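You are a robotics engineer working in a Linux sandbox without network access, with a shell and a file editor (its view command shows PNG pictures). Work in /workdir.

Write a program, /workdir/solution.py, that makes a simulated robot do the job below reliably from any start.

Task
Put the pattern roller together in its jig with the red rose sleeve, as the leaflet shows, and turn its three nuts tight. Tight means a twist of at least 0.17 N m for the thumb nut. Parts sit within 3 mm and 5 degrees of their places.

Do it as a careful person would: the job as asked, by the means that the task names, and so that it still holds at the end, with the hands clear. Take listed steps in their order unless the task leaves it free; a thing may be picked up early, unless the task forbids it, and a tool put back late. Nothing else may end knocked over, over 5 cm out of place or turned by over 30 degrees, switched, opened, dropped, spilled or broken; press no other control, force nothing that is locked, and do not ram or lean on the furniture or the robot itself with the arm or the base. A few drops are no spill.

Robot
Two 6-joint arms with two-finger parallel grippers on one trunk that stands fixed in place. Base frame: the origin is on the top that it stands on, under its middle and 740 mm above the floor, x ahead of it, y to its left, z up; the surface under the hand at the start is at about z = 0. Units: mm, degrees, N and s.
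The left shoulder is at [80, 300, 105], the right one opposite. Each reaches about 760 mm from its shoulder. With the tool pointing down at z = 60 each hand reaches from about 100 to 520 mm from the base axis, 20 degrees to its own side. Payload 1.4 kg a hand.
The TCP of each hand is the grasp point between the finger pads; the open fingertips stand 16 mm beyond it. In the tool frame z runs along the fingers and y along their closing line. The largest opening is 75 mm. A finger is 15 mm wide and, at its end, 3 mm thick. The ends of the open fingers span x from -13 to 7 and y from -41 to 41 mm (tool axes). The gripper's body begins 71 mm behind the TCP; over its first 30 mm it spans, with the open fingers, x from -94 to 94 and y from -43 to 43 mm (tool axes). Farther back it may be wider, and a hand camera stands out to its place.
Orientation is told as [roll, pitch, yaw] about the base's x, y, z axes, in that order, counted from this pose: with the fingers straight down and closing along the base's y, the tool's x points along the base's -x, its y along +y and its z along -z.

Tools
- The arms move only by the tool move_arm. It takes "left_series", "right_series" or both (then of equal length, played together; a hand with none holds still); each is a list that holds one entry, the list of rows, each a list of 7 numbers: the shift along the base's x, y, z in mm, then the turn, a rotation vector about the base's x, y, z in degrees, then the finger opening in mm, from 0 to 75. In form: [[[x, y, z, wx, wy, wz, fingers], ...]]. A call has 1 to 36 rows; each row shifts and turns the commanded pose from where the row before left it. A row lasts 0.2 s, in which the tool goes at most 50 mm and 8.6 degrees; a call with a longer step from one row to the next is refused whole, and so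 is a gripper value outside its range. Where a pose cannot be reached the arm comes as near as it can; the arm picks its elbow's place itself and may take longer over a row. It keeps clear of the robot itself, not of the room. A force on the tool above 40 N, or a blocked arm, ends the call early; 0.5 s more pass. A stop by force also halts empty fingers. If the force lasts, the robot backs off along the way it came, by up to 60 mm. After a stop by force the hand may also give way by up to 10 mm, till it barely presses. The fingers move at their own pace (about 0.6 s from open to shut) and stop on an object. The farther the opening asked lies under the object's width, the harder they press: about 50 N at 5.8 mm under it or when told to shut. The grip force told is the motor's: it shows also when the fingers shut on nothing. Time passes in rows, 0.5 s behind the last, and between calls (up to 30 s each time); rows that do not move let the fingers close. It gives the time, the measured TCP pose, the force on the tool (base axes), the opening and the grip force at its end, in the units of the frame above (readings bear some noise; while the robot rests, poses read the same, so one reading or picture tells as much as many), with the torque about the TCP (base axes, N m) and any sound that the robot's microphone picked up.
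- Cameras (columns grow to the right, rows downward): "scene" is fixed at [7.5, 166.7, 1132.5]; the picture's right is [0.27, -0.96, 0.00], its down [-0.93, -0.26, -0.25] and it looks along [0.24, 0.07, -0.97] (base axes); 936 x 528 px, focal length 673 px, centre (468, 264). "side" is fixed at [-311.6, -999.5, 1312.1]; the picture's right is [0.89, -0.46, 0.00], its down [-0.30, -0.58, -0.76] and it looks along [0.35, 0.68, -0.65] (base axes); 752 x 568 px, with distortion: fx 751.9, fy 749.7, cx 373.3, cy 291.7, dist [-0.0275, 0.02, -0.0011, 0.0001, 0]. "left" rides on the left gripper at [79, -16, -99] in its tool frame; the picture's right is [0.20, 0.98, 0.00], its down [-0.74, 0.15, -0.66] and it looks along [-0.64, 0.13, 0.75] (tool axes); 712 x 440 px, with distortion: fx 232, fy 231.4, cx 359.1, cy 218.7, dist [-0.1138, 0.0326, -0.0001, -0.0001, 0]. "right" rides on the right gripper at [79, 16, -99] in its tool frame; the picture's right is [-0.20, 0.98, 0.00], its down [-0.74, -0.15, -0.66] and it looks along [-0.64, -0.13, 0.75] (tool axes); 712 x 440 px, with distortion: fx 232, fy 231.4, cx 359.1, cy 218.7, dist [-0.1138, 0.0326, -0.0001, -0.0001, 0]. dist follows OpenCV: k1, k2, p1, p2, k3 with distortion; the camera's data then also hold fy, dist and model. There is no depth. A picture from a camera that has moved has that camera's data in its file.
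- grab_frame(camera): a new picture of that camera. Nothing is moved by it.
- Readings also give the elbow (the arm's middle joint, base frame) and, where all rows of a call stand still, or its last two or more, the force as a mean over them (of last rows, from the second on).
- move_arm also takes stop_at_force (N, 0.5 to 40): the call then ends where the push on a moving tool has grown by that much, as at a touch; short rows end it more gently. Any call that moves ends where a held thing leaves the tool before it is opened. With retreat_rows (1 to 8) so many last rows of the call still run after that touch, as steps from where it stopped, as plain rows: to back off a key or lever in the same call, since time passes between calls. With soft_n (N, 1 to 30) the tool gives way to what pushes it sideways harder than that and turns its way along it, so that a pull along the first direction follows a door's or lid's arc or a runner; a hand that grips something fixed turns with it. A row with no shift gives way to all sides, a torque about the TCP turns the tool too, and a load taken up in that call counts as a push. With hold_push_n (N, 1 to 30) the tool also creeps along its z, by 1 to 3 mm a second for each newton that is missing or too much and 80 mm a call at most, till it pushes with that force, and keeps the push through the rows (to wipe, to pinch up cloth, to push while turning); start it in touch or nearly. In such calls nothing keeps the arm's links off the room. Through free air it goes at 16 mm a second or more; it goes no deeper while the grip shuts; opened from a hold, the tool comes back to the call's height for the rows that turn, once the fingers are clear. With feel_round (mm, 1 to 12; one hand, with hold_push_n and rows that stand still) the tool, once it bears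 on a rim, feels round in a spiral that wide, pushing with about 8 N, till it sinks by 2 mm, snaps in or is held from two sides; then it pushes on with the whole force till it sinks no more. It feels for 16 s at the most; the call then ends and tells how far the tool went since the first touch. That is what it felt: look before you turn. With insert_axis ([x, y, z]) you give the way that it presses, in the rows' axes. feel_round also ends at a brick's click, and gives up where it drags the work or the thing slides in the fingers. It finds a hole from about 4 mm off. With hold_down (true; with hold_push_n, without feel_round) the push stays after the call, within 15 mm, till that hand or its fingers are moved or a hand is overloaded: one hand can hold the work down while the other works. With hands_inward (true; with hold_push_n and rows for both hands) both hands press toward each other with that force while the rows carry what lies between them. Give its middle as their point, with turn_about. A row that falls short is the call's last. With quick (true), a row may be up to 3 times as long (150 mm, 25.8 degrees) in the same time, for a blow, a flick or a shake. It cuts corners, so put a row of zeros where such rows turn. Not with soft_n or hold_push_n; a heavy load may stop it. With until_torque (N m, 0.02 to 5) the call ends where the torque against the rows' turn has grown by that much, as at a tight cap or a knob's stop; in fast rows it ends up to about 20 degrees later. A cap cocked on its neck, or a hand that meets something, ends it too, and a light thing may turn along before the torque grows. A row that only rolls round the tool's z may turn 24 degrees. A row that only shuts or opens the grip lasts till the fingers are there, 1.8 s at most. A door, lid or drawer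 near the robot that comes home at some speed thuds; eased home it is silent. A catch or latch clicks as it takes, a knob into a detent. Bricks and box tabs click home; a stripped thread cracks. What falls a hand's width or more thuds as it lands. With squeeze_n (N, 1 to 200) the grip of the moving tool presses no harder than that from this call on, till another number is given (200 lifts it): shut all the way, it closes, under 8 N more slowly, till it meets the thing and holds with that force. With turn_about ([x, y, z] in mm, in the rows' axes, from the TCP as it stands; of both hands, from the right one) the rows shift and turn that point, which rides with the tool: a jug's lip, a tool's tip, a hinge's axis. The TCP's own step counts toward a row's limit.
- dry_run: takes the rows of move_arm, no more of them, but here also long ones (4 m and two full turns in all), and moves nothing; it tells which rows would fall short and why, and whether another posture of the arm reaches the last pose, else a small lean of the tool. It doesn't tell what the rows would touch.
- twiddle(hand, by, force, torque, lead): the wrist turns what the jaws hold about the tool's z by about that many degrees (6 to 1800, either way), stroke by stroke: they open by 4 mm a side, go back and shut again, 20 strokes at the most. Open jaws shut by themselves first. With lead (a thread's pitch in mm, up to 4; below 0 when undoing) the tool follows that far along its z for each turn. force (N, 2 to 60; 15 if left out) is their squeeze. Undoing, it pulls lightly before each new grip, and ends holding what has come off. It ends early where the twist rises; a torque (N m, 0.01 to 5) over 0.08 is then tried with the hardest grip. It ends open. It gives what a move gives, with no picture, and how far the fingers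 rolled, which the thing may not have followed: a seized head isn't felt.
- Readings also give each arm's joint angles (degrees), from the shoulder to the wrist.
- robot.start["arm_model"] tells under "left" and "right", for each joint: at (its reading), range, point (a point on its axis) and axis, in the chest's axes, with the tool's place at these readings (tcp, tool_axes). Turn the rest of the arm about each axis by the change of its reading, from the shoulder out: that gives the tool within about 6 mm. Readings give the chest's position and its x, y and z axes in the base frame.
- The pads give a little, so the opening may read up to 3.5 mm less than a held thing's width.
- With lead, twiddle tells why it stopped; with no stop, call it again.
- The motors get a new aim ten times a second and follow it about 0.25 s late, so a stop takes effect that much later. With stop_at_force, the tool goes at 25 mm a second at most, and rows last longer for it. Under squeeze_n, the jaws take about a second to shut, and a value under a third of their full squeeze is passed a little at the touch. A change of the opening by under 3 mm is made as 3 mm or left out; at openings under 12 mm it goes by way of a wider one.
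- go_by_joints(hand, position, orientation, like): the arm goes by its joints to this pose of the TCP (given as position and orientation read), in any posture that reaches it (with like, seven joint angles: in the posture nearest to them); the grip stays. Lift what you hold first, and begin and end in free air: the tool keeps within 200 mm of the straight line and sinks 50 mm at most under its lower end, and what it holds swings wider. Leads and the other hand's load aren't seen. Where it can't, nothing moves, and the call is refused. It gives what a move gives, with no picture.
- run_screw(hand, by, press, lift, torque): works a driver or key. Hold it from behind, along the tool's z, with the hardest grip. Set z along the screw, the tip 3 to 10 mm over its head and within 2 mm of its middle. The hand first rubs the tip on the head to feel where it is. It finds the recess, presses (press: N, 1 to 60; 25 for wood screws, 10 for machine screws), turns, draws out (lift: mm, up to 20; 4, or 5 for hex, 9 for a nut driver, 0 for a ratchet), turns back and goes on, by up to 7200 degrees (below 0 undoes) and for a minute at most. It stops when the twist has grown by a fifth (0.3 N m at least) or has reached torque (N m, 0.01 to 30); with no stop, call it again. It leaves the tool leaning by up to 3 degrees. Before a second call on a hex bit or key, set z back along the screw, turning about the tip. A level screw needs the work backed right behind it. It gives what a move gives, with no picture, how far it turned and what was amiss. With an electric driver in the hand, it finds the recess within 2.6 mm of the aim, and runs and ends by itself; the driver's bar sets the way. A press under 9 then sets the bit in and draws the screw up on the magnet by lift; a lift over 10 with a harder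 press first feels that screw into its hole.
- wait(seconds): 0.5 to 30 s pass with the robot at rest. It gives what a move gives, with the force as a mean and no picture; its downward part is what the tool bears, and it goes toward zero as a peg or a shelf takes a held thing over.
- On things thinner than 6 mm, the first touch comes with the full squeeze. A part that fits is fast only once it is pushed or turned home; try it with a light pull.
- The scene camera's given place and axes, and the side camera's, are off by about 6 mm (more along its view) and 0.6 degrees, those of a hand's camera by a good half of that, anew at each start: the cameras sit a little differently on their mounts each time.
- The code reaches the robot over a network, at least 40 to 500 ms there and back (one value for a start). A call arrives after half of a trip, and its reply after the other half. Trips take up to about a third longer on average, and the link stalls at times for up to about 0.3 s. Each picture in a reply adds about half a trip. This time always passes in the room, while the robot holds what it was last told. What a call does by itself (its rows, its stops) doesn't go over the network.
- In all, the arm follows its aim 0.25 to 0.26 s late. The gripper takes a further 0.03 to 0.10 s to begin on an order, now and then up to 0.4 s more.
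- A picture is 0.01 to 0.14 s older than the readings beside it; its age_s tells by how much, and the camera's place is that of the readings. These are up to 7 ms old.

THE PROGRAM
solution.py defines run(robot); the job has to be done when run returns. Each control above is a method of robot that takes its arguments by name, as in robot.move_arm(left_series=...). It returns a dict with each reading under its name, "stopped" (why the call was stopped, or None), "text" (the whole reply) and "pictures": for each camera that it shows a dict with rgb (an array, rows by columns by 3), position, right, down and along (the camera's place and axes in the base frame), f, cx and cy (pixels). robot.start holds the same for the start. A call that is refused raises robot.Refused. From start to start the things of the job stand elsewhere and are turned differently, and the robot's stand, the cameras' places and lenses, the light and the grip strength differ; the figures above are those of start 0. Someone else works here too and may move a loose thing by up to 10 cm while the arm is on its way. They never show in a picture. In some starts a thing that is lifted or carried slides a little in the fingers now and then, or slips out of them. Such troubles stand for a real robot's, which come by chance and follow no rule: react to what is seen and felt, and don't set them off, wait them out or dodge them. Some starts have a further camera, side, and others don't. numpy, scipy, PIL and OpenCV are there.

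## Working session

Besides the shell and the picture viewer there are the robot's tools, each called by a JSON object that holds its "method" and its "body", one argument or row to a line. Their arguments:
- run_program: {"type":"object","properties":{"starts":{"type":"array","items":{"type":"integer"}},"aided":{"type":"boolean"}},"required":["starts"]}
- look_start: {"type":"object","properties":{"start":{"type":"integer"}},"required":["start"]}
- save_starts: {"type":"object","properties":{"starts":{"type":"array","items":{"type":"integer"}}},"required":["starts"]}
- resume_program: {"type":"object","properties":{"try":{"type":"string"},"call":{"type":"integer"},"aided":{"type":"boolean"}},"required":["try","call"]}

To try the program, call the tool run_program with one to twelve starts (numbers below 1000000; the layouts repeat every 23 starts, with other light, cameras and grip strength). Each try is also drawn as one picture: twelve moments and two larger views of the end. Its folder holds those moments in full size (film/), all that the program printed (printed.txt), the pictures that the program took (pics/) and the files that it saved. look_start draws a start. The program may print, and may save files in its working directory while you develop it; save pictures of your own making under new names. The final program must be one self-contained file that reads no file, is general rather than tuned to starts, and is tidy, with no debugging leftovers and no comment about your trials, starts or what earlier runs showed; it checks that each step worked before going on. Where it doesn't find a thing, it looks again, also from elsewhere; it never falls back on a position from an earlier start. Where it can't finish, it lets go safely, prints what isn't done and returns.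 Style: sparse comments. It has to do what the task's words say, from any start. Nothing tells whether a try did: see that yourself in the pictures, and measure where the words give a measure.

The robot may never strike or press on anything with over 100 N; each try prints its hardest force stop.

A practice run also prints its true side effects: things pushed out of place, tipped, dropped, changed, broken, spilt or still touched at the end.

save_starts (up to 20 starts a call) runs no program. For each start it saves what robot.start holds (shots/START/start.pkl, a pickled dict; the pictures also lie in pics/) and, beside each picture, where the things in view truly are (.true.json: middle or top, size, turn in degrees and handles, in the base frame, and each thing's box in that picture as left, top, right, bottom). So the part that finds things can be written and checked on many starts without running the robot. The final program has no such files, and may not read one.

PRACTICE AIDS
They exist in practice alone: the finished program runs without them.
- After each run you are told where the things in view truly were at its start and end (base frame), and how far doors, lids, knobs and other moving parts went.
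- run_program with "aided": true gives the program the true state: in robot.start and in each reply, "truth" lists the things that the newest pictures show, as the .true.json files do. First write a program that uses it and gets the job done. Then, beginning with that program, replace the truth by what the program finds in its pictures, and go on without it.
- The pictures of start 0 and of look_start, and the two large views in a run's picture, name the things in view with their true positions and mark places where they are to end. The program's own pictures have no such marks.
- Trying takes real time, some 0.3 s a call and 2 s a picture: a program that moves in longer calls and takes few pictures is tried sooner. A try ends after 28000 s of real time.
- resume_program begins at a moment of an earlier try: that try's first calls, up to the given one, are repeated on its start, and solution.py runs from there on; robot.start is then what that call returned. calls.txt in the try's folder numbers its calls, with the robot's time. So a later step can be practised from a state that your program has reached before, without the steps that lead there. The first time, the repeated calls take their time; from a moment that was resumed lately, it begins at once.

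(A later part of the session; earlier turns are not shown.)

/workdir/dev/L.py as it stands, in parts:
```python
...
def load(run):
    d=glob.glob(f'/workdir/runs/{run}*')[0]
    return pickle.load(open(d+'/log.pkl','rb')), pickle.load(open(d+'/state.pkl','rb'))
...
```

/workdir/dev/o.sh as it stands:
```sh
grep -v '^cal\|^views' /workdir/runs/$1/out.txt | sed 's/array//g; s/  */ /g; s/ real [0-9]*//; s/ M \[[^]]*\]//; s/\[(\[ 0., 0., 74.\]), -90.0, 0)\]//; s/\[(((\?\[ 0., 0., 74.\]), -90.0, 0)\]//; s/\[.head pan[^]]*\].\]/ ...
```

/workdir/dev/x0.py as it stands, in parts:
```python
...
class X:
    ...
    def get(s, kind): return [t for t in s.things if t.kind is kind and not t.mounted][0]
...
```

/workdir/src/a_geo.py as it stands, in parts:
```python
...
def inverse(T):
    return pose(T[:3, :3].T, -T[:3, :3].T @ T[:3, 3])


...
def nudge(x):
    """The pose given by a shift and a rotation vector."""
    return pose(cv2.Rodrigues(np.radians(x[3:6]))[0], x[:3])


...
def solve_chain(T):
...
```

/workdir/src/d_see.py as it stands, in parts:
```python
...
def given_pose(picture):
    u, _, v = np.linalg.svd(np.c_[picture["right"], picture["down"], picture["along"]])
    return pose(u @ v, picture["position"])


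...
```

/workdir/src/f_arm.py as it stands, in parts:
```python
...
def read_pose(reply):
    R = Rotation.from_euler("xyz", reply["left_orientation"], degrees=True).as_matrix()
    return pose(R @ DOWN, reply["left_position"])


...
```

```bash
cd /workdir; cat dev/fake.py dev/p1.py dev/truth.py dev/mont.py; python3 dev/truth.py | cut -c1-260; sh dev/o.sh 014_start4 200 | head -60; ls runs/014_start4 runs/013_start4; cat shots/0/pics/000_scene.true.json | head -60
```

```text
"""Kinematic stand-in for the robot (no pictures worth anything), to catch bugs and endless loops offline."""
import pickle, sys, json, numpy as np, faulthandler
sys.path.insert(0, '/workdir/dev')
from truth import truth
from scipy.spatial.transform import Rotation as R
class Fake:
    class Refused(Exception): pass
    def __init__(s, n):
        s.start = pickle.load(open(f'/workdir/shots/{n}/start.pkl', 'rb')); s.start['truth'] = s.truth = truth(n); s.start['text'] = ''; s.start.setdefault('stopped', None)
        s.p = np.array(s.start['left_position']); s.R = R.from_euler('xyz', s.start['left_orientation'], degrees=True); s.w = 75; s.t = 0
        pic = s.start['pictures']['left']; s.m = {k: s.R.inv().apply(pic[k] - (s.p if k == 'position' else 0)) for k in ('position', 'right', 'down', 'along')}
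    def move_arm(s, left_series, **kw):
        assert 1 <= len(left_series[0]) <= 36
        for r in left_series[0]:
            assert np.linalg.norm(r[:3]) <= 50 and np.linalg.norm(r[3:6]) <= 8.6
            s.p = s.p + r[:3]; s.R = R.from_rotvec(r[3:6], degrees=True) * s.R; s.w = max(r[6], 30); s.t += .2
        return dict(s.start, left_position=s.p, left_orientation=s.R.as_euler('xyz', degrees=True), left_grip_width=s.w, time=s.t, pictures={})
    def grab_frame(s, camera):
        pic = dict(s.start['pictures'][camera])
        if camera == 'left': pic.update({k: s.R.apply(v) + (s.p if k == 'position' else 0) for k, v in s.m.items()})
        return dict(pictures={camera: pic}, truth=s.truth)
if __name__ == '__main__':
    faulthandler.dump_traceback_later(int(sys.argv[2]), exit=True)
    g = {'__name__': 'solution'}; import types; m = types.ModuleType('solution'); sys.modules['solution'] = m
    exec(compile(open('/workdir/solution.py').read(), 'solution.py', 'exec'), m.__dict__); m.run(Fake(int(sys.argv[1])))
import sys,types,time; sys.path.insert(0,'/workdir/dev')
m=types.ModuleType('solution'); sys.modules['solution']=m; exec(compile(open('/workdir/solution.py').read(),'solution.py','exec'),m.__dict__); globals().update(m.__dict__)
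from fake import Fake
for n in range(23):
    x=X(Fake(n)); j=Job(x.arm); j.things=x.things; out=[]; t0=time.time()
    for kind,seat in SEATS+[(NUT,shift(0,y,PLATE_TOP)) for y in RODS]:
        try:
            t=[t for t in j.things if t.kind is kind and not t.mounted][0]
            g,w,path=j.plan(t,seat); r=j.space(w).along(path)
            c,p=j.best(j.space(kind.width+6,t),j.ways_to_seat(kind,g.pose,seat,TIPS+7),6)
            out.append(f"{kind.name.split()[1][:2]} t{round(np.degrees(np.arcsin(g.pose[0,2] if kind is not PLATE else abs(g.pose[1,2]))))}h{g.pose[2,3]:.0f}w{w-kind.width} {r:.0f}/"+(f"{j.space(kind.width+6,t).along(p):.0f}" if p and g.final else '-'))
        except Exception as e: out.append('!!'+str(e)[-14:])
        t.pose,t.mounted=seat,True
    print(n,' | '.join(out),round(time.time()-t0))
import json,glob,pickle
def truth(s):
    out=[]
    for f in glob.glob(f'/workdir/shots/{s}/pics/*.true.json'):
        for t in json.load(open(f))['things']:
            if not any(o['name']==t['name'] and o['centre']==t['centre'] for o in out): out.append(t)
    return out
if __name__=='__main__':
  for s in range(23):
    st=pickle.load(open(f'/workdir/shots/{s}/start.pkl','rb'))
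    print(s,list(st['pictures']),st['pictures']['scene']['position'],st['left_position'],st['right_position'], st['chest position'])
    for t in sorted(truth(s),key=lambda t:t['name']):
        if any(k in t['name'] for k in('beading','corner','door')): continue
        print('   ',t['name'],t['centre'],t['size'],t['yaw'])
import cv2,numpy as np,sys
def mont(ims,cols,out,scale=1):
    ims=[cv2.imread(i) if isinstance(i,str) else i for i in ims]
    h=max(i.shape[0] for i in ims);w=max(i.shape[1] for i in ims)
    ims=[cv2.copyMakeBorder(i,0,h-i.shape[0],0,w-i.shape[1],0) for i in ims]
    while len(ims)%cols: ims.append(ims[0]*0)
    m=np.vstack([np.hstack(ims[i:i+cols]) for i in range(0,len(ims),cols)])
    if scale!=1: m=cv2.resize(m,None,fx=scale,fy=scale,interpolation=cv2.INTER_CUBIC if scale>1 else cv2.INTER_AREA)
    cv2.imwrite(out,m)
if __name__=='__main__': mont(sys.argv[3:],int(sys.argv[1]),'/workdir/pics/t.png',float(sys.argv[2]))
0 ['scene', 'right', 'left', 'side'] [   7.5  166.7 1132.5] [398.4, 298.2, 131.5] [398.5, -298.0, 131.7] [0.1, 0.2, 104.7]
    foam roller [247.0, 632.0, 50.0] [48.0, 48.0, 100.0] 160.0
    plate rest [424.0, 199.0, 7.0] [102.0, 60.0, 14.0] -62.0
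    roller frame [325.0, 350.0, 74.0] [170.0, 36.0, 130.0] -90.0
    roller leaflet [600.0, 333.0, 133.0] [420.0, 193.0, 265.0] -92.0
    rose sleeve [132.0, 606.0, 48.0] [52.0, 52.0, 95.0] 119.0
    side plate [424.0, 199.0, 18.0] [170.0, 36.0, 8.0] -62.0
    thumb nut [241.0, 169.0, 7.0] [24.0, 24.0, 14.0] -121.0
    thumb nut [192.0, 219.0, 7.0] [24.0, 24.0, 14.0] -20.0
    thumb nut [229.0, 285.0, 7.0] [24.0, 24.0, 14.0] -64.0
    wooden core [441.0, 454.0, 50.0] [44.0, 44.0, 100.0] -51.0
    wooden handle [388.0, 349.0, 51.0] [29.0, 29.0, 102.0] -28.0
1 ['scene', 'right', 'left', 'side'] [   4.6 -121.1 1101.3] [159.3, 538.8, 125.0] [400.0, -297.7, 113.3] [-0.2, -0.1, 105.0]
    foam roller [441.0, 431.0, 50.0] [48.0, 48.0, 100.0] -50.0
    ribbed sleeve [395.0, 620.0, 48.0] [52.0, 52.0, 95.0] 0.0
    roller frame [325.0, 350.0, 74.0] [170.0, 36.0, 130.0] -90.0
    rose sleeve [235.0, 439.0, 48.0] [52.0, 52.0, 95.0] -138.0
    side plate [441.0, 267.0, 18.0] [170.0, 36.0, 8.0] -107.0
    thumb nut [243.0, 243.0, 7.0] [24.0, 24.0, 14.0] 33.0
    thumb nut [120.0, 153.0, 7.0] [24.0, 24.0, 14.0] -113.0
    thumb nut [250.0, 142.0, 7.0] [24.0, 24.0, 14.0] 99.0
    wooden core [430.0, 539.0, 50.0] [44.0, 44.0, 100.0] -105.0
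    wooden handle [215.0, 357.0, 51.0] [29.0, 29.0, 102.0] -174.0
2 ['scene', 'right', 'left', 'side'] [ 174.6  103.6 1136.2] [159.1, 538.7, 125.7] [399.4, -297.7, 130.3] [0.1, 0.0, 104.9]
    cork block [285.0, -575.0, 20.0] [96.0, 54.0, 40.0] 2.0
    foam roller [425.0, 527.0, 50.0] [48.0, 48.0, 100.0] 133.0
    knob holder [435.0, -575.0, 13.0] [56.0, 56.0, 26.0] -90.0
    ribbed sleeve [395.0, 670.0, 48.0] [52.0, 52.0, 95.0] 0.0
    roller frame [325.0, 400.0, 74.0] [170.0, 36.0, 130.0] -90.0
    rose sleeve [223.0, 530.0, 48.0] [52.0, 52.0, 95.0] -150.0
    side plate [422.0, 259.0, 18.0] [170.0, 36.0, 8.0] -75.0
    thumb nut [110.0, 369.0, 7.0] [24.0, 24.0, 14.0] 150.0
    thumb nut [225.0, 272.0, 7.0] [24.0, 24.0, 14.0] -122.0
    thumb nut [448.0, 441.0, 7.0] [24.0, 24.0, 14.0] 18.0
    wooden core [347.0, 583.0, 50.0] [44.0, 44.0, 100.0] 4.0
    wooden handle [219.0, 130.0, 14.0] [29.0, 29.0, 102.0] -19.0
3 ['scene', 'right', 'left', 'side'] [  29.4 -230.4 1484.2] [399.2, 297.8, 123.2] [399.9, -298.6, 130.6] [-0.2, 0.1, 105.2]
    foam roller [99.0, 677.0, 50.0] [48.0, 48.0, 100.0] -13.0
    plate rest [424.0, 255.0, 7.0] [102.0, 60.0, 14.0] -90.0
    roller frame [325.0, 400.0, 74.0] [170.0, 36.0, 130.0] -90.0
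    roller leaflet [598.0, 427.0, 133.0] [420.0, 193.0, 265.0] -88.0
    rose sleeve [243.0, 364.0, 48.0] [52.0, 52.0, 95.0] 32.0
    side plate [424.0, 255.0, 18.0] [170.0, 36.0, 8.0] -90.0
    thumb nut [150.0, 280.0, 7.0] [24.0, 24.0, 14.0] 141.0
    thumb nut [307.0, 140.0, 7.0] [24.0, 24.0, 14.0] 167.0
    thumb nut [320.0, 202.0, 7.0] [24.0, 24.0, 14.0] 166.0
    wooden core [93.0, 464.0, 50.0] [44.0, 44.0, 100.0] -13.0
    wooden handle [278.0, 529.0, 51.0] [29.0, 29.0, 102.0] -81.0
4 ['scene', 'right', 'left', 'side'] [ 421.9  244.3 1138.8] [399.1, 297.6, 119.8] [397.2, -298.7, 131.1] [-0.0, -0.1, 105.0]
    foam roller [148.0, 583.0, 50.0] [48.0, 48.0, 100.0] -41.0
    plate rest [411.0, 218.0, 7.0] [102.0, 60.0, 14.0] -86.0
    roller frame [325.0, 400.0, 74.0] [170.0, 36.0, 130.0] -90.0
    roller leaflet [607.0, 413.0, 133.0] [420.0, 193.0, 265.0] -90.0
    rose sleeve [317.0, 568.0, 48.0] [52.0, 52.0, 95.0] -143.0
    side plate [411.0, 218.0, 18.0] [170.0, 36.0, 8.0] -86.0
    thumb nut [296.0, 267.0, 7.0] [24.0, 24.0, 14.0] -102.0
    thumb nut [203.0, 227.0, 7.0] [24.0, 24.0, 14.0] 18.0
    thumb nut [449.0, 410.0, 7.0] [24.0, 24.0, 14.0] 106.0
    wooden core [241.0, 373.0, 50.0] [44.0, 44.0, 100.0] -121.0
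    wooden handle [195.0, 300.0, 51.0] [29.0, 29.0, 102.0] 109.0
5 ['scene', 'right', 'left', 'side'] [ 345.6  281.  1212. ] [398.8, 298.1, 125.7] [397.6, -298.4, 131.1] [0.1, -0.1, 104.8]
    foam roller [99.0, 498.0, 50.0] [48.0, 48.0, 100.0] 49.0
    plate rest [420.0, 218.0, 7.0] [102.0, 60.0, 14.0] -123.0
    roller frame [325.0, 400.0, 74.0] [170.0, 36.0, 130.0] -90.0
    roller leaflet [614.0, 400.0, 133.0] [420.0, 193.0, 265.0] -90.0
    rose sleeve [149.0, 758.0, 48.0] [52.0, 52.0, 95.0] -1.0
    side plate [420.0, 218.0, 18.0] [170.0, 36.0, 8.0] -123.0
    thumb nut [318.0, 191.0, 7.0] [24.0, 24.0, 14.0] 129.0
    thumb nut [467.0, 385.0, 7.0] [24.0, 24.0, 14.0] 1.0
    thumb nut [421.0, 363.0, 7.0] [24.0, 24.0, 14.0] 30.0
    wooden core [406.0, 444.0, 50.0] [44.0, 44.0, 100.0] -35.0
    wooden handle [46.0, 168.0, 51.0] [29.0, 29.0, 102.0] 115.0
6 ['scene', 'right', 'left', 'side'] [ 242.4 -123.  1082.4] [398.0, 297.6, 135.2] [396.7, -298.0, 130.0] [-0.0, -0.0, 104.9]
    foam roller [400.0, 305.0, 50.0] [48.0, 48.0, 100.0] 155.0
    plate rest [445.0, 171.0, 7.0] [102.0, 60.0, 14.0] -100.0
    ribbed sleeve [395.0, 470.0, 48.0] [52.0, 52.0, 95.0] 0.0
    roller frame [325.0, 200.0, 74.0] [170.0, 36.0, 130.0] -90.0
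    rose sleeve [185.0, 347.0, 48.0] [52.0, 52.0, 95.0] -86.0
    side plate [445.0, 171.0, 18.0] [170.0, 36.0, 8.0] -100.0
    thumb nut [431.0, -35.0, 7.0] [24.0, 24.0, 14.0] 126.0
    thumb nut [161.0, 59.0, 7.0] [24.0, 24.0, 14.0] 24.0
    thumb nut [250.0, 59.0, 7.0] [24.0, 24.0, 14.0] 45.0
    wooden core [249.0, 229.0, 50.0] [44.0, 44.0, 100.0] -76.0
    wooden handle [245.0, -60.0, 51.0] [29.0, 29.0, 102.0] -12.0
7 ['scene', 'right', 'left', 'side'] [-173.   387.6 1171. ] [397.5, 298.1, 132.3] [397.2, -298.2, 130.9] [-0.0, 0.2, 105.0]
    foam roller [200.0, 433.0, 50.0] [48.0, 48.0, 100.0] -146.0
    plate rest [365.0, 272.0, 7.0] [102.0, 60.0, 14.0] -75.0
    roller frame [275.0, 450.0, 74.0] [170.0, 36.0, 130.0] -90.0
    roller leaflet [552.0, 486.0, 133.0] [420.0, 193.0, 265.0] -93.0
    rose sleeve [136.0, 737.0, 48.0] [52.0, 52.0, 95.0] 123.0
    side plate [365.0, 272.0, 18.0] [170.0, 36.0, 8.0] -75.0
    thumb nut [403.0, 459.0, 7.0] [24.0, 24.0, 14.0] 171.0
    thumb nut [85.0, 483.0, 7.0] [24.0, 24.0, 14.0] 89.0
    thumb nut [139.0, 286.0, 7.0] [24.0, 24.0, 14.0] -161.0
    wooden core [114.0, 571.0, 50.0] [44.0, 44.0, 100.0] 91.0
    wooden handle [224.0, 227.0, 51.0] [29.0, 29.0, 102.0] 95.0
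8 ['scene', 'right', 'left', 'side'] [  57.4  -58.  1085.5] [159.6, 538.8, 133.3] [398.0, -297.8, 134.2] [0.2, 0.1, 105.0]
    foam roller [305.0, 510.0, 50.0] [48.0, 48.0, 100.0] 36.0
    ribbed sleeve [395.0, 620.0, 48.0] [52.0, 52.0, 95.0] 0.0
    roller frame [325.0, 350.0, 74.0] [170.0, 36.0, 130.0] -90.0
    rose sleeve [199.0, 615.0, 48.0] [52.0, 52.0, 95.0] -112.0
    side plate [421.0, 226.0, 18.0] [170.0, 36.0, 8.0] -93.0
    thumb nut [160.0, 437.0, 7.0] [24.0, 24.0, 14.0] 159.0
    thumb nut [257.0, 412.0, 7.0] [24.0, 24.0, 14.0] 122.0
    thumb nut [323.0, 176.0, 7.0] [24.0, 24.0, 14.0] 44.0
    wooden core [253.0, 269.0, 50.0] [44.0, 44.0, 100.0] 63.0
    wooden handle [216.0, 167.0, 51.0] [29.0, 29.0, 102.0] -77.0
9 ['scene', 'right', 'left', 'side'] [  45.2 -210.1  979.7] [398.9, 297.6, 131.4] [398.3, -297.8, 130.9] [-0.0, -0.0, 105.1]
    foam roller [292.0, 425.0, 50.0] [48.0, 48.0, 100.0] -155.0
    plate rest [439.0, 121.0, 7.0] [102.0, 60.0, 14.0] -90.0
    ribbed sleeve [395.0, 470.0, 48.0] [52.0, 52.0, 95.0] 0.0
    roller frame [325.0, 200.0, 74.0] [170.0, 36.0, 130.0] -90.0
    rose sleeve [445.0, 267.0, 48.0] [52.0, 52.0, 95.0] -23.0
    side plate [439.0, 121.0, 18.0] [170.0, 36.0, 8.0] -90.0
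    thumb nut [247.0, 28.0, 7.0] [24.0, 24.0, 14.0] -50.0
    thumb nut [385.0, -15.0, 7.0] [24.0, 24.0, 14.0] -146.0
    thumb nut [361.0, 46.0, 7.0] [24.0, 24.0, 14.0] 4.0
    wooden core [223.0, 202.0, 50.0] [44.0, 44.0, 100.0] -34.0
    wooden handle [155.0, 146.0, 51.0] [29.0, 29.0, 102.0] 46.0
10 ['scene', 'right', 'left', 'side'] [ 194.2 -155.2 1096.9] [399.7, 297.9, 115.6] [399.3, -298.0, 131.0] [-0.0, 0.1, 105.1]
    foam roller [152.0, 521.0, 50.0] [48.0, 48.0, 100.0] -157.0
    ribbed sleeve [395.0, 470.0, 48.0] [52.0, 52.0, 95.0] 0.0
    roller frame [325.0, 200.0, 74.0] [170.0, 36.0, 130.0] -90.0
    roller leaflet [602.0, 219.0, 133.0] [420.0, 193.0, 265.0] -89.0
    rose sleeve [246.0, 353.0, 48.0] [52.0, 52.0, 95.0] 96.0
    side plate [435.0, 74.0, 18.0] [170.0, 36.0, 8.0] -81.0
    thumb nut [233.0, -20.0, 7.0] [24.0, 24.0, 14.0] -46.0
    thumb nut [257.0, 136.0, 7.0] [24.0, 24.0, 14.0] 34.0
    thumb nut [225.0, 187.0, 7.0] [24.0, 24.0, 14.0] 116.0
    wooden core [172.0, 72.0, 50.0] [44.0, 44.0, 100.0] 131.0
    wooden handle [224.0, 273.0, 51.0] [29.0, 29.0, 102.0] -42.0
11 ['scene', 'right', 'left', 'side'] [ 129.9  175.3 1429.4] [398.6, 297.8, 131.3] [399.0, -298.2, 130.6] [-0.0, -0.0, 105.0]
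    foam roller [414.0, 383.0, 50.0] [48.0, 48.0, 100.0] 83.0
    plate rest [428.0, 183.0, 7.0] [102.0, 60.0, 14.0] -82.0
    ribbed sleeve [395.0, 470.0, 48.0] [52.0, 52.0, 95.0] 0.0
    roller frame [325.0, 200.0, 74.0] [170.0, 36.0, 130.0] -90.0
    rose sleeve [302.0, 461.0, 48.0] [52.0, 52.0, 95.0] 166.0
    side plate [428.0, 183.0, 18.0] [170.0, 36.0, 8.0] -82.0
    thumb nut [259.0, 15.0, 7.0] [24.0, 24.0, 14.0] 13.0
    thumb nut [153.0, 155.0, 7.0] [24.0, 24.0, 14.0] -141.0
    thumb nut [377.0, 57.0, 7.0] [24.0, 24.0, 14.0] -42.0
    wooden core [281.0, 348.0, 50.0] [44.0, 44.0, 100.0] -92.0
    wooden handle [232.0, 162.0, 51.0] [29.0, 29.0, 102.0] -133.0
12 ['scene', 'right', 'left', 'side'] [-163.2  -37.4 1480. ] [398.3, 297.9, 131.7] [399.2, -297.9, 130.6] [-0.1, 0.0, 105.0]
    foam roller [128.0, 474.0, 50.0] [48.0, 48.0, 100.0] 71.0
    plate rest [448.0, 245.0, 7.0] [102.0, 60.0, 14.0] -84.0
    roller frame [325.0, 400.0, 74.0] [170.0, 36.0, 130.0] -90.0
    roller leaflet [605.0, 377.0, 133.0] [420.0, 193.0, 265.0] -92.0
    rose sleeve [275.0, 711.0, 48.0] [52.0, 52.0, 95.0] -152.0
    side plate [448.0, 245.0, 18.0] [170.0, 36.0, 8.0] -84.0
    thumb nut [224.0, 177.0, 7.0] [24.0, 24.0, 14.0] -148.0
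    thumb nut [282.0, 209.0, 7.0] [24.0, 24.0, 14.0] 136.0
    thumb nut [392.0, 516.0, 7.0] [24.0, 24.0, 14.0] -71.0
    wooden core [211.0, 505.0, 50.0] [44.0, 44.0, 100.0] 124.0
    wooden handle [220.0, 307.0, 51.0] [29.0, 29.0, 102.0] -171.0
13 ['scene', 'right', 'left', 'side'] [ 497.2  418.3 1372.3] [399.3, 297.7, 115.0] [399.5, -297.7, 130.5] [-0.0, -0.2, 105.0]
    foam roller [317.0, 383.0, 50.0] [48.0, 48.0, 100.0] -121.0
    ribbed sleeve [395.0, 470.0, 48.0] [52.0, 52.0, 95.0] 0.0
    roller frame [325.0, 200.0, 74.0] [170.0, 36.0, 130.0] -90.0
    roller leaflet [610.0, 215.0, 133.0] [420.0, 193.0, 265.0] -89.0
    rose sleeve [239.0, 286.0, 48.0] [52.0, 52.0, 95.0] -9.0
    side plate [443.0, 48.0, 18.0] [170.0, 36.0, 8.0] -105.0
    thumb nut [168.0, 349.0, 7.0] [24.0, 24.0, 14.0] 159.0
    thumb nut [152.0, 141.0, 7.0] [24.0, 24.0, 14.0] 107.0
    thumb nut [249.0, 175.0, 7.0] [24.0, 24.0, 14.0] -67.0
    wooden core [281.0, 490.0, 50.0] [44.0, 44.0, 100.0] 54.0
    wooden handle [388.0, 208.0, 51.0] [29.0, 29.0, 102.0] -80.0
14 ['scene', 'right', 'left', 'side'] [ 184.   355.5 1180.6] [398.1, 297.8, 132.8] [396.8, -297.8, 131.8] [0.1, -0.1, 105.1]
    foam roller [430.0, 559.0, 50.0] [48.0, 48.0, 100.0] -23.0
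    plate rest [403.0, 216.0, 7.0] [102.0, 60.0, 14.0] -89.0
    roller frame [325.0, 400.0, 74.0] [170.0, 36.0, 130.0] -90.0
    roller leaflet [614.0, 400.0, 133.0] [420.0, 193.0, 265.0] -90.0
    rose sleeve [183.0, 730.0, 48.0] [52.0, 52.0, 95.0] -180.0
    side plate [403.0, 216.0, 18.0] [170.0, 36.0, 8.0] -89.0
    thumb nut [395.0, 433.0, 7.0] [24.0, 24.0, 14.0] -6.0
    thumb nut [229.0, 368.0, 7.0] [24.0, 24.0, 14.0] -56.0
    thumb nut [414.0, 342.0, 7.0] [24.0, 24.0, 14.0] 145.0
    wooden core [317.0, 586.0, 50.0] [44.0, 44.0, 100.0] 171.0
    wooden handle [168.0, 192.0, 51.0] [29.0, 29.0, 102.0] 110.0
15 ['scene', 'right', 'left', 'side'] [  48.9   38.5 1486.3] [397.6, 298.0, 127.2] [398.9, -297.9, 128.1] [0.0, 0.0, 104.9]
    foam roller [409.0, 411.0, 50.0] [48.0, 48.0, 100.0] 179.0
    plate rest [436.0, 166.0, 7.0] [102.0, 60.0, 14.0] -89.0
    roller frame [325.0, 350.0, 74.0] [170.0, 36.0, 130.0] -90.0
    roller leaflet [614.0, 350.0, 133.0] [420.0, 193.0, 265.0] -90.0
    rose sleeve [267.0, 689.0, 48.0] [52.0, 52.0, 95.0] -52.0
    side plate [436.0, 166.0, 18.0] [170.0, 36.0, 8.0] -89.0
    thumb nut [234.0, 258.0, 7.0] [24.0, 24.0, 14.0] -36.0
    thumb nut [295.0, 108.0, 7.0] [24.0, 24.0, 14.0] 7.0
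    thumb nut [391.0, 313.0, 7.0] [24.0, 24.0, 14.0] 36.0
    wooden core [384.0, 488.0, 50.0] [44.0, 44.0, 100.0] 2.0
    wooden handle [239.0, 455.0, 51.0] [29.0, 29.0, 102.0] -152.0
16 ['scene', 'right', 'left', 'side'] [ 322.8  224.2 1172.3] [158.9, 538.6, 132.0] [397.2, -298.0, 131.1] [0.1, -0.0, 104.9]
    cork block [285.0, -525.0, 20.0] [96.0, 54.0, 40.0] 2.0
    foam roller [194.0, 376.0, 50.0] [48.0, 48.0, 100.0] 9.0
    knob holder [435.0, -525.0, 13.0] [56.0, 56.0, 26.0] -90.0
    leaf backplate [435.0, -605.0, 6.0] [28.0, 66.0, 11.0] -94.0
    ribbed sleeve [395.0, 720.0, 48.0] [52.0, 52.0, 95.0] 0.0
    roller frame [325.0, 450.0, 74.0] [170.0, 36.0, 130.0] -90.0
    rose sleeve [408.0, 619.0, 48.0] [52.0, 52.0, 95.0] -179.0
    side plate [451.0, 308.0, 18.0] [170.0, 36.0, 8.0] -81.0
    thumb nut [285.0, 288.0, 7.0] [24.0, 24.0, 14.0] 77.0
    thumb nut [272.0, 218.0, 7.0] [24.0, 24.0, 14.0] -11.0
    thumb nut [263.0, 349.0, 7.0] [24.0, 24.0, 14.0] -57.0
    wooden core [251.0, 550.0, 50.0] [44.0, 44.0, 100.0] 39.0
    wooden handle [435.0, 474.0, 51.0] [29.0, 29.0, 102.0] 0.0
17 ['scene', 'right', 'left', 'side'] [ 420.1  228.1 1468.5] [399.6, 297.8, 115.8] [397.6, -298.0, 130.6] [-0.0, 0.2, 105.0]
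    foam roller [429.0, 564.0, 50.0] [48.0, 48.0, 100.0] -171.0
    plate rest [453.0, 282.0, 7.0] [102.0, 60.0, 14.0] -90.0
    roller frame [325.0, 400.0, 74.0] [170.0, 36.0, 130.0] -90.0
    roller leaflet [600.0, 353.0, 133.0] [420.0, 193.0, 265.0] -91.0
    rose sleeve [279.0, 571.0, 48.0] [52.0, 52.0, 95.0] 60.0
    side plate [453.0, 282.0, 18.0] [170.0, 36.0, 8.0] -90.0
    thumb nut [419.0, 412.0, 7.0] [24.0, 24.0, 14.0] 3.0
    thumb nut [327.0, 224.0, 7.0] [24.0, 24.0, 14.0] 136.0
    thumb nut [388.0, 337.0, 7.0] [24.0, 24.0, 14.0] 92.0
    wooden core [246.0, 439.0, 50.0] [44.0, 44.0, 100.0] 177.0
    wooden handle [239.0, 259.0, 51.0] [29.0, 29.0, 102.0] -176.0
18 ['scene', 'right', 'left', 'side'] [-103.5   45.   626.3] [397.0, 297.7, 133.7] [396.9, -297.8, 131.3] [-0.0, -0.1, 104.9]
    foam roller [302.0, 642.0, 50.0] [48.0, 48.0, 100.0] 18.0
    plate rest [430.0, 236.0, 7.0] [102.0, 60.0, 14.0] -91.0
    roller frame [325.0, 400.0, 74.0] [170.0, 36.0, 130.0] -90.0
    roller leaflet [612.0, 415.0, 133.0] [420.0, 193.0, 265.0] -90.0
    rose sleeve [299.0, 545.0, 48.0] [52.0, 52.0, 95.0] 162.0
    side plate [430.0, 236.0, 18.0] [170.0, 36.0, 8.0] -91.0
    thumb nut [100.0, 138.0, 7.0] [24.0, 24.0, 14.0] -80.0
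    thumb nut [283.0, 166.0, 7.0] [24.0, 24.0, 14.0] -136.0
    thumb nut [416.0, 447.0, 7.0] [24.0, 24.0, 14.0] 94.0
    wooden core [185.0, 236.0, 50.0] [44.0, 44.0, 100.0] -112.0
    wooden handle [225.0, 474.0, 51.0] [29.0, 29.0, 102.0] 124.0
19 ['scene', 'right', 'left', 'side'] [ 493.   111.8 1518.8] [398.0, 297.4, 126.6] [399.8, -298.3, 130.2] [0.1, -0.2, 104.9]
    foam roller [229.0, 441.0, 50.0] [48.0, 48.0, 100.0] -22.0
    plate rest [423.0, 288.0, 7.0] [102.0, 60.0, 14.0] -108.0
    roller frame [325.0, 400.0, 74.0] [170.0, 36.0, 130.0] -90.0
    roller leaflet [611.0, 474.0, 133.0] [420.0, 193.0, 265.0] -90.0
    rose sleeve [135.0, 513.0, 48.0] [52.0, 52.0, 95.0] 153.0
    side plate [423.0, 288.0, 18.0] [170.0, 36.0, 8.0] -108.0
    thumb nut [164.0, 327.0, 7.0] [24.0, 24.0, 14.0] 98.0
    thumb nut [284.0, 265.0, 7.0] [24.0, 24.0, 14.0] -112.0
    thumb nut [282.0, 139.0, 7.0] [24.0, 24.0, 14.0] 60.0
    wooden core [421.0, 474.0, 50.0] [44.0, 44.0, 100.0] -125.0
    wooden handle [223.0, 259.0, 51.0] [29.0, 29.0, 102.0] 103.0
20 ['scene', 'right', 'left', 'side'] [-109.5   43.2  620.5] [399.4, 297.6, 114.5] [397.1, -298.5, 131.3] [-0.1, -0.1, 105.0]
    foam roller [439.0, 309.0, 50.0] [48.0, 48.0, 100.0] 108.0
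    ribbed sleeve [395.0, 470.0, 48.0] [52.0, 52.0, 95.0] 0.0
    roller frame [325.0, 200.0, 74.0] [170.0, 36.0, 130.0] -90.0
    roller leaflet [600.0, 212.0, 133.0] [420.0, 193.0, 265.0] -89.0
    rose sleeve [360.0, 364.0, 48.0] [52.0, 52.0, 95.0] 4.0
    side plate [454.0, 80.0, 18.0] [170.0, 36.0, 8.0] -93.0
    thumb nut [255.0, 148.0, 7.0] [24.0, 24.0, 14.0] -97.0
    thumb nut [179.0, 103.0, 7.0] [24.0, 24.0, 14.0] 131.0
    thumb nut [302.0, -9.0, 7.0] [24.0, 24.0, 14.0] -44.0
    wooden core [173.0, 221.0, 50.0] [44.0, 44.0, 100.0] -98.0
    wooden handle [235.0, 249.0, 51.0] [29.0, 29.0, 102.0] 92.0
21 ['scene', 'right', 'left', 'side'] [ -34.4  -56.6 1046.9] [398.6, 298.2, 125.9] [398.7, -297.8, 126.3] [-0.0, -0.1, 104.8]
    foam roller [427.0, 244.0, 50.0] [48.0, 48.0, 100.0] -20.0
    ribbed sleeve [395.0, 470.0, 48.0] [52.0, 52.0, 95.0] 0.0
    roller frame [325.0, 200.0, 74.0] [170.0, 36.0, 130.0] -90.0
    rose sleeve [167.0, 288.0, 48.0] [52.0, 52.0, 95.0] -155.0
    side plate [425.0, 94.0, 18.0] [170.0, 36.0, 8.0] -69.0
    thumb nut [295.0, 44.0, 7.0] [24.0, 24.0, 14.0] -58.0
    thumb nut [120.0, 101.0, 7.0] [24.0, 24.0, 14.0] 50.0
    thumb nut [225.0, 73.0, 7.0] [24.0, 24.0, 14.0] 122.0
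    wooden core [414.0, 371.0, 50.0] [44.0, 44.0, 100.0] 35.0
    wooden handle [154.0, 18.0, 51.0] [29.0, 29.0, 102.0] 95.0
22 ['scene', 'right', 'left', 'side'] [-209.3  453.4 1387.3] [398.4, 297.6, 132.4] [398.2, -298.2, 130.9] [-0.1, 0.1, 105.0]
    foam roller [222.0, 597.0, 50.0] [48.0, 48.0, 100.0] 106.0
    plate rest [443.0, 338.0, 7.0] [102.0, 60.0, 14.0] -92.0
    roller frame [325.0, 400.0, 74.0] [170.0, 36.0, 130.0] -90.0
    roller leaflet [595.0, 428.0, 133.0] [420.0, 193.0, 265.0] -91.0
    rose sleeve [179.0, 421.0, 48.0] [52.0, 52.0, 95.0] -1.0
    side plate [443.0, 338.0, 18.0] [170.0, 36.0, 8.0] -92.0
    thumb nut [254.0, 449.0, 7.0] [24.0, 24.0, 14.0] 92.0
    thumb nut [269.0, 138.0, 7.0] [24.0, 24.0, 14.0] -72.0
    thumb nut [262.0, 319.0, 7.0] [24.0, 24.0, 14.0] -31.0
    wooden core [292.0, 631.0, 50.0] [44.0, 44.0, 100.0] 177.0
    wooden handle [197.0, 308.0, 51.0] [29.0, 29.0, 102.0] 89.0
take thumb nut [ -29. -133. 0.] grip [ 0. 0. 19.] 0 40 [ 19.3 -1.9 130.5 49.3 89.8 -70.5]
 check thumb nut 71 0.84 [ 1. 2.2 0.1 0. 0. -0. ]
 shut # 14 t 347.1 p [ -27.2 -131.7 18.8] F [0.6, -0.2, -0.7] w 22.2 57.2 
 hold 37 0.95 [ 0.6 -0.7 0.4 -0. -0.6 -0. ] mid [ -27.3 -131.3 43. ] lean 0.5 [(([ -28., -133., 43.]), -103.0, 0), (([-122., -173., 7.]), 18.0, 0)]
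-100 146 124
 hold 31 0.79 [-0.3 0.2 0.1 -0. -0.5 0. ] mid [ -1.9 13.1 151.6] lean 0.3 [(([ -2., 14., 152.]), 134.0, 1), (([-122., -173., 7.]), 18.0, 0)]
 frame 148 0.85 [-0.8 -2.2 0.3 -0.2 -0. -0.2]
 hold 33 0.85 [-0.1 0.1 0.1 -0.1 -0.3 -0. ] mid [ -1.7 11.5 149.7] lean 0.3 [(([ -2., 12., 150.]), 133.0, 1), (([-122., -173., 7.]), 18.0, 0)]
 frame 149 0.85 [-1. -1.6 0.6 -0.1 -0. -0.2]
 hold 33 0.85 [-0.2 0. 0.2 -0. -0.2 -0. ] mid [ -2. 11.4 148.8] lean 0.3 [(([ -2., 12., 150.]), 134.0, 2), (([-122., -173., 7.]), 18.0, 0)]
 frame 152 0.87 [-0.6 -1.9 0.5 -0.2 -0. -0.2]
 lower 130 [ 0.2 -0.7 139. ] 0.1 # 35 t 373.4 p [ -2.2 13.2 158.5] F [1.6, 1.2, 2.2] w 22.2 56.6 stopped in row 4 (left hand): the force on the tool changed by as much as was asked; the commanded pose
 feel # 36 t 390.8 p [ -3.1 14.6 157.5] F [-1.9, -2.4, 3.8] w 22.2 56.8 ['the left tool went since the first touch: [-0.2, 0.2, 0.1]']
 hold 33 0.85 [ 0.1 -0.1 0. 0. 0. -0. ] mid [ -2.4 12. 144.9] lean 2.3 [(([ -1., 11., 147.]), 133.0, 4), (([-122., -173., 7.]), 18.0, 0)]
stroke # 38 t 397.9 p [ -5.4 23.2 155. ] F [2.0, 2.4, 4.7] w 22.2 57.4 
 (([ -6., 24., 144.]), -112.0, 4) 
 back # 46 t 412.1 p [ 1.4 16.3 157.3] F [-0.6, -1.0, -0.4] w 0.0 39.8 ['heard: thud']
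stroke # 47 t 418.9 p [ 2.5 17.9 156.1] F [2.5, 0.3, 0.9] w 0.0 40.3 
 (([ 155., -116., 12.]), -10.0, 90) 
 back # 55 t 436.5 p [ -2.3 17.2 141.8] F [-1.0, 2.3, 4.5] w 5.0 57.9 ['stops so far: 4, the hardest at 65 N']
stroke # 56 t 438.3 p [ -3.2 17.5 142.3] F [0.3, 2.4, 4.5] w 4.8 56.9 stopped in row 4 (left hand): the torque grew by the amount asked; the commanded pose is now the measured one ['stops so far: 4, t
 (([ 155., -116., 12.]), -10.0, 90) [(([-1., -1., 75.]), -90.0, 1)]
 back # 64 t 451.3 p [ -6.3 15.5 141.5] F [-0.2, 0.0, 5.1] w 5.0 57.2 ['stops so far: 8, the hardest at 65 N']
36.9 [0.18, 0.13, 0.11] (([ 155., -116., 12.]), -10.0, 90) ['stops so far: 8, the hardest at 65 N']
33.1 [0.23, 0.14, 0.05] (([ 155., -116., 12.]), -10.0, 90) ['stops so far: 8, the hardest at 65 N']
28.6 [0.16, 0.15, 0.11] (([ 155., -116., 12.]), -10.0, 90) ['stops so far: 8, the hardest at 65 N']
25.1 [0.25, 0.16, 0.08] (([ 155., -116., 12.]), -10.0, 90) ['stops so far: 8, the hardest at 65 N']
20.6 [0.23, 0.13, 0.03] (([ 155., -116., 12.]), -10.0, 90) ['stops so far: 8, the hardest at 65 N']
16.6 [0.18, 0.17, 0.08] (([ 155., -116., 12.]), -10.0, 90) ['stops so far: 8, the hardest at 65 N']
12.9 [0.18, 0.16, 0.14] (([ 155., -116., 12.]), -10.0, 90) ['stops so far: 8, the hardest at 65 N']
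9.3 [0.23, 0.14, 0.11] (([ 155., -116., 12.]), -10.0, 90) ['stops so far: 8, the hardest at 65 N']
5.0 [0.29, 0.11, 0.12] (([ 155., -116., 12.]), -10.0, 90) ['stops so far: 8, the hardest at 65 N']
1.0 [0.34, 0.14, 0.09] (([ 155., -116., 12.]), -10.0, 90) ['stops so far: 8, the hardest at 65 N']
-3.1 [0.32, 0.12, 0.12] (([ 155., -116., 12.]), -10.0, 90) ['stops so far: 8, the hardest at 65 N']
-7.0 [0.32, 0.12, 0.12] (([ 155., -116., 12.]), -10.0, 90) ['stops so far: 8, the hardest at 65 N']
-11.3 [0.42, 0.1, 0.05] (([ 155., -116., 12.]), -10.0, 90) ['stops so far: 8, the hardest at 65 N']
-15.1 [0.49, 0.12, 0.16] (([ 155., -116., 12.]), -10.0, 90) ['stops so far: 8, the hardest at 65 N']
runs/013_start4:
calls.txt
film
film.png
log.pkl
out.txt
pics
printed.txt
solution.py
state.pkl

runs/014_start4:
calls.txt
film
film.png
log.pkl
out.txt
pics
printed.txt
solution.py
state.pkl
{"time_s": 0.0, "things": [{"name": "wooden core", "centre": [441.0, 454.0, 50.0], "size": [44.0, 44.0, 100.0], "yaw": -51.0, "tilt": 0, "foot_top_z": [0.0, 100.0], "box": [365, 117, 393, 161]}, {"name": "rose sleeve", "centre": [132.0, 606.0, 48.0], "size": [52.0, 52.0, 95.0], "yaw": 119.0, "tilt": 0, "foot_top_z": [0.0, 95.0], "box": [207, 260, 256, 301]}, {"name": "foam roller", "centre": [247.0, 632.0, 50.0], "size": [48.0, 48.0, 100.0], "yaw": 160.0, "tilt": 0, "foot_top_z": [0.0, 100.0], "box": [217, 190, 264, 235]}, {"name": "wooden handle", "centre": [388.0, 349.0, 51.0], "size": [29.0, 29.0, 102.0], "yaw": -28.0, "tilt": 0, "foot_top_z": [0.0, 102.0]}, {"name": "side plate", "centre": [424.0, 199.0, 18.0], "size": [170.0, 36.0, 8.0], "yaw": -62.0, "tilt": 0, "foot_top_z": [14.0, 22.0], "box": [466, 172, 565, 211]}, {"name": "thumb nut", "centre": [241.0, 169.0, 7.0], "size": [24.0, 24.0,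 14.0], "yaw": -121.0, "tilt": 0, "foot_top_z": [0.0, 14.0], "box": [497, 288, 512, 303]}, {"name": "thumb nut", "centre": [192.0, 219.0, 7.0], "size": [24.0, 24.0, 14.0], "yaw": -20.0, "tilt": 0, "foot_top_z": [0.0, 14.0], "box": [461, 308, 475, 323]}, {"name": "thumb nut", "centre": [229.0, 285.0, 7.0], "size": [24.0, 24.0, 14.0], "yaw": -64.0, "tilt": 0, "foot_top_z": [0.0, 14.0], "box": [429, 277, 444, 292]}, {"name": "roller frame", "centre": [325.0, 350.0, 74.0], "size": [170.0, 36.0, 130.0], "yaw": -90.0, "tilt": 0, "foot_top_z": [9.0, 139.0], "box": [393, 206, 467, 244]}, {"name": "plate rest", "centre": [424.0, 199.0, 7.0], "size": [102.0, 60.0, 14.0], "yaw": -62.0, "tilt": 0, "foot_top_z": [0.0, 14.0], "box": [484, 172, 547, 216]}, {"name": "roller leaflet", "centre": [600.0, 333.0, 133.0], "size": [420.0, 193.0, 265.0], "yaw": -92.0, "tilt": 0, "foot_top_z": [0.0, 265.0], "box": [345, 0, 619, 168]}, {"name": "door leaflet", "centre": [614.0, -340.0, 133.0], "size": [420.0, 193.0, 265.0], "yaw": -90.0, "tilt": 0, "foot_top_z": [0.0, 265.0], "box": [708, 39, 936, 248]}, {"name": "long beading strip", "centre": [345.0, -118.0, 8.0], "size": [184.0, 14.0, 16.0], "yaw": 0.0, "tilt": 0, "foot_top_z": [0.0, 16.0], "box": [666, 233, 698, 337]}, {"name": "long beading strip", "centre": [345.0, -70.0, 8.0], "size": [184.0, 14.0, 16.0], "yaw": 2.0, "tilt": 0, "foot_top_z": [0.0, 16.0], "box": [640, 225, 669, 330]}, {"name": "corner rose", "centre": [385.0, 50.0, 10.0], "size": [30.0, 30.0, 20.0], "yaw": -87.0, "tilt": 0, "foot_top_z": [0.0, 20.0], "box": [582, 226, 603, 247]}, {"name": "corner rose", "centre": [450.0, 50.0, 10.0], "size": [30.0, 30.0, 20.0], "yaw": -92.0, "tilt": 0, "foot_top_z": [0.0, 20.0], "box": [590, 192, 612, 214]}]}
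```

View /workdir/start0/pics/000_scene.png

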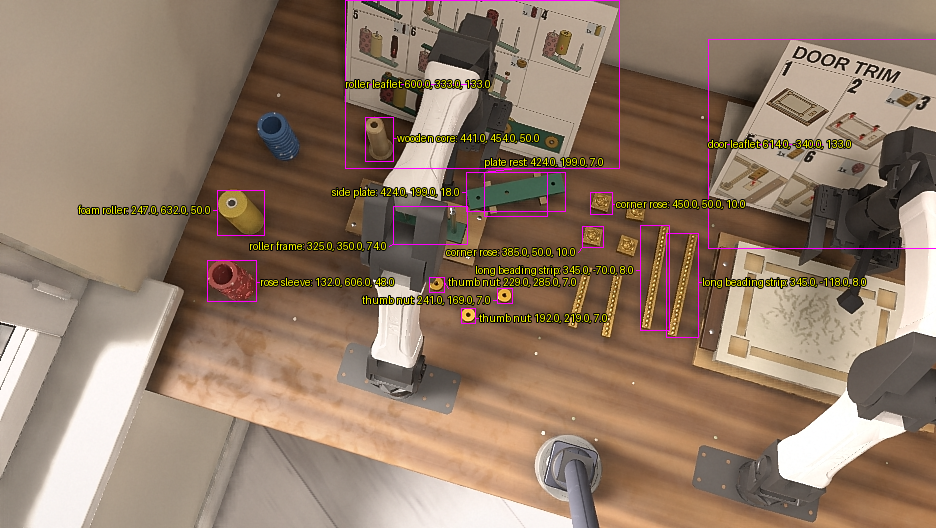

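```bash
cd /workdir; cat > dev/r1.py <<'E'
exec(open('/workdir/dev/L.py').read())
for run in ('013_start4','013_start9','012_start18'):
    L,st=load(run); A=[];B=[];last=None; dq=[]
    for o in L:
        if 'left_position' in o and o['call']!='grab_frame': last=o
        if o['call']=='grab_frame':
            if len(A)==0: print(list(o))
            T=read_pose(last); C=given_pose(o['pictures']['left'])
            A.append(np.c_[T[:3,:3],np.eye(3)]); B.append(C[:3,3]-T[:3,3])
            dq.append(solve_chain(T)-np.array(last['left_joint angles'])[[0,1,3,4,5,6]])
    A=np.vstack(A);B=np.concatenate(B); x=np.linalg.lstsq(A,B,rcond=None)[0]; r=(A@x-B).reshape(-1,3)
    print(run,x,r.std(0),np.abs(r).max(0),len(r)); print(np.mean(dq,0),np.std(dq,0))
    x=np.linalg.lstsq(A[:,:3],B,rcond=None)[0]; print((A[:,:3]@x-B).reshape(-1,3).std(0))
E
python3 dev/r1.py
```

```text
['stopped', 'text', 'taken', 'truth', 'pictures', 'call', 'kw', 'n', 'tag', 'real', 'camera', 'tool', 'width']
013_start4 [ 78.93 -16.39 -99.45  -0.49  -1.8    0.6 ] [0.19 0.12 0.16] [0.45 0.33 0.55] 49
[ 0.  0. -0. -0.  0. -0.] [0.04 0.05 0.06 0.06 0.04 0.05]
[0.67 0.56 0.3 ]
['stopped', 'text', 'taken', 'truth', 'pictures', 'call', 'kw', 'n', 'tag', 'real', 'camera', 'tool', 'width']
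013_start9 [ 78.96 -16.35 -99.68   2.08  -0.29   0.51] [0.16 0.21 0.17] [0.29 0.48 0.39] 49
[ 0.   -0.01  0.02 -0.01  0.01  0.  ] [0.04 0.05 0.05 0.05 0.05 0.06]
[0.59 0.88 0.35]
['stopped', 'text', 'taken', 'truth', 'pictures', 'call', 'kw', 'n', 'tag', 'real', 'camera', 'tool', 'width']
012_start18 [ 79.   -16.32 -99.57  -0.21   1.47   0.44] [0.14 0.19 0.17] [0.31 0.42 0.31] 19
[ 0.   -0.01  0.    0.    0.    0.  ] [0.06 0.05 0.05 0.04 0.06 0.06]
[0.51 0.5  0.3 ]
```

```bash
cd /workdir; cat > dev/r2.py <<'E'
exec(open('/workdir/dev/L.py').read())
M=[]
for s in range(23):
    st=pickle.load(open(f'/workdir/shots/{s}/start.pkl','rb')); p=st['pictures']['left']
    M.append(inverse(read_pose(st))@given_pose(p)); sc=st['pictures']['scene']
    print(s,M[-1][:3,3],Rotation.from_matrix(M[-1][:3,:3]).as_rotvec(degrees=True),p['f'],p['fy'],p['cx'],p['cy'],p['rgb'].shape[:2],p['dist'][:2],'|',sc['f'],sc['rgb'].shape[:2],sc['along'], sc.get('dist'))
R=Rotation.from_matrix(np.array(M)[:,:3,:3]).mean(); np.set_printoptions(precision=4); print(R.as_matrix(),R.as_rotvec(degrees=True),R.as_euler('ZXY',degrees=True),np.mean(M,0)[:3,3])
for run in ('013_start4','013_start9','012_start18'):
    L,st=load(run); m=st['mount']@nudge(st['x'][6:12]); print(run,m[:3,3],Rotation.from_matrix(m[:3,:3]).as_rotvec(degrees=True))
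E
python3 dev/r2.py
```

```text
0 [ 79.95 -14.87 -99.95] [-34.44 -28.    74.73] 232.0 231.4 359.1 218.7 (440, 712) [-0.11  0.03] | 673.0 (528, 936) [ 0.24  0.07 -0.97] None
1 [  77.46  -15.38 -100.05] [-34.47 -27.91  74.75] 232.0 231.4 359.1 218.7 (440, 712) [-0.11  0.03] | 578.1 (528, 936) [ 0.33  0.26 -0.91] None
2 [ 81.09 -17.17 -99.3 ] [-34.28 -27.96  74.79] 232.0 231.4 359.1 218.7 (440, 712) [-0.11  0.03] | 662.8 (528, 936) [ 0.18  0.14 -0.97] None
3 [  80.5   -15.73 -100.1 ] [-34.28 -27.95  74.71] 232.0 231.4 359.1 218.7 (440, 712) [-0.11  0.03] | 725.3 (528, 936) [ 0.1   0.44 -0.89] None
4 [ 79.61 -18.01 -99.96] [-34.44 -27.99  74.71] 232.0 231.4 359.1 218.7 (440, 712) [-0.11  0.03] | 596.3 (528, 936) [-0.22  0.18 -0.96] None
5 [  77.2   -15.5  -100.14] [-34.39 -28.02  74.75] 232.0 231.4 359.1 218.7 (440, 712) [-0.11  0.03] | 678.2 (528, 936) [-0.11  0.14 -0.98] None
6 [ 81.   -16.31 -99.7 ] [-34.4  -27.99  74.74] 232.0 231.4 359.1 218.7 (440, 712) [-0.11  0.03] | 725.3 (528, 936) [-0.04  0.24 -0.97] None
7 [  78.11  -17.84 -100.03] [-34.45 -27.81  74.74] 232.0 231.4 359.1 218.7 (440, 712) [-0.11  0.03] | 636.0 (528, 936) [ 0.29 -0.07 -0.95] None
8 [  79.65  -14.41 -100.29] [-34.41 -27.97  74.71] 232.0 231.4 359.1 218.7 (440, 712) [-0.11  0.03] | 725.3 (528, 936) [ 0.34  0.2  -0.92] None
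9 [  77.25  -16.64 -100.21] [-34.27 -28.05  74.62] 232.0 231.4 359.1 218.7 (440, 712) [-0.11  0.03] | 725.3 (528, 936) [ 0.23  0.42 -0.88] None
10 [  77.43  -16.61 -100.29] [-34.37 -27.9   74.64] 232.0 231.4 359.1 218.7 (440, 712) [-0.11  0.03] | 463.1 (528, 936) [ 0.01  0.29 -0.96] None
11 [ 75.88 -15.01 -97.71] [-34.39 -27.93  74.73] 232.0 231.4 359.1 218.7 (440, 712) [-0.11  0.03] | 695.6 (528, 936) [ 0.11 -0.01 -0.99] None
12 [  80.55  -17.11 -100.08] [-34.34 -27.92  74.68] 232.0 231.4 359.1 218.7 (440, 712) [-0.11  0.03] | 725.3 (528, 936) [ 0.36  0.19 -0.91] None
13 [  80.6   -16.41 -100.27] [-34.44 -27.93  74.69] 232.0 231.4 359.1 218.7 (440, 712) [-0.11  0.03] | 725.3 (528, 936) [-0.19 -0.18 -0.96] None
14 [  79.13  -14.54 -100.07] [-34.33 -28.    74.69] 232.0 231.4 359.1 218.7 (440, 712) [-0.11  0.03] | 531.2 (528, 936) [ 0.16 -0.06 -0.99] None
15 [  80.13  -14.6  -100.43] [-34.31 -28.07  74.68] 232.0 231.4 359.1 218.7 (440, 712) [-0.11  0.03] | 725.3 (528, 936) [ 0.21  0.11 -0.97] None
16 [ 77.83 -15.98 -99.92] [-34.36 -27.93  74.61] 232.0 231.4 359.1 218.7 (440, 712) [-0.11  0.03] | 725.3 (528, 936) [-0.07  0.19 -0.98] None
17 [  78.91  -17.81 -100.15] [-34.35 -28.04  74.69] 232.0 231.4 359.1 218.7 (440, 712) [-0.11  0.03] | 725.3 (528, 936) [-0.1   0.11 -0.99] None
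18 [  79.28  -15.01 -100.07] [-34.48 -27.92  74.75] 232.0 231.4 359.1 218.7 (440, 712) [-0.11  0.03] | 360.8 (528, 936) [ 0.42  0.33 -0.85] None
19 [ 78.83 -17.61 -99.94] [-34.3  -27.94  74.67] 232.0 231.4 359.1 218.7 (440, 712) [-0.11  0.03] | 725.3 (528, 936) [-0.14  0.21 -0.97] None
20 [ 78.71 -18.01 -99.85] [-34.29 -27.96  74.71] 232.0 231.4 359.1 218.7 (440, 712) [-0.11  0.03] | 345.2 (528, 936) [ 0.35  0.3  -0.89] None
21 [ 77.58 -17.34 -99.74] [-34.26 -27.96  74.71] 232.0 231.4 359.1 218.7 (440, 712) [-0.11  0.03] | 725.3 (528, 936) [ 0.37  0.15 -0.92] None
22 [  78.78  -14.59 -100.  ] [-34.27 -27.9   74.76] 232.0 231.4 359.1 218.7 (440, 712) [-0.11  0.03] | 725.3 (528, 936) [ 0.32 -0.13 -0.94] None
[[ 0.2028 -0.7385 -0.643 ]
 [ 0.9792  0.1528  0.1334]
 [-0.0002 -0.6567  0.7541]] [-34.3618 -27.9581  74.7065] [ 78.3077 -41.05     0.0155] [ 78.9331 -16.195  -99.9246]
013_start4 [ 77.5369 -14.894  -94.5526] [-34.8473 -27.9941  74.5712]
013_start9 [ 78.4975 -14.9176 -98.9578] [-34.123  -27.9852  74.5253]
012_start18 [ 74.697  -14.0439 -95.2126] [-34.6209 -28.2644  74.5974]
```

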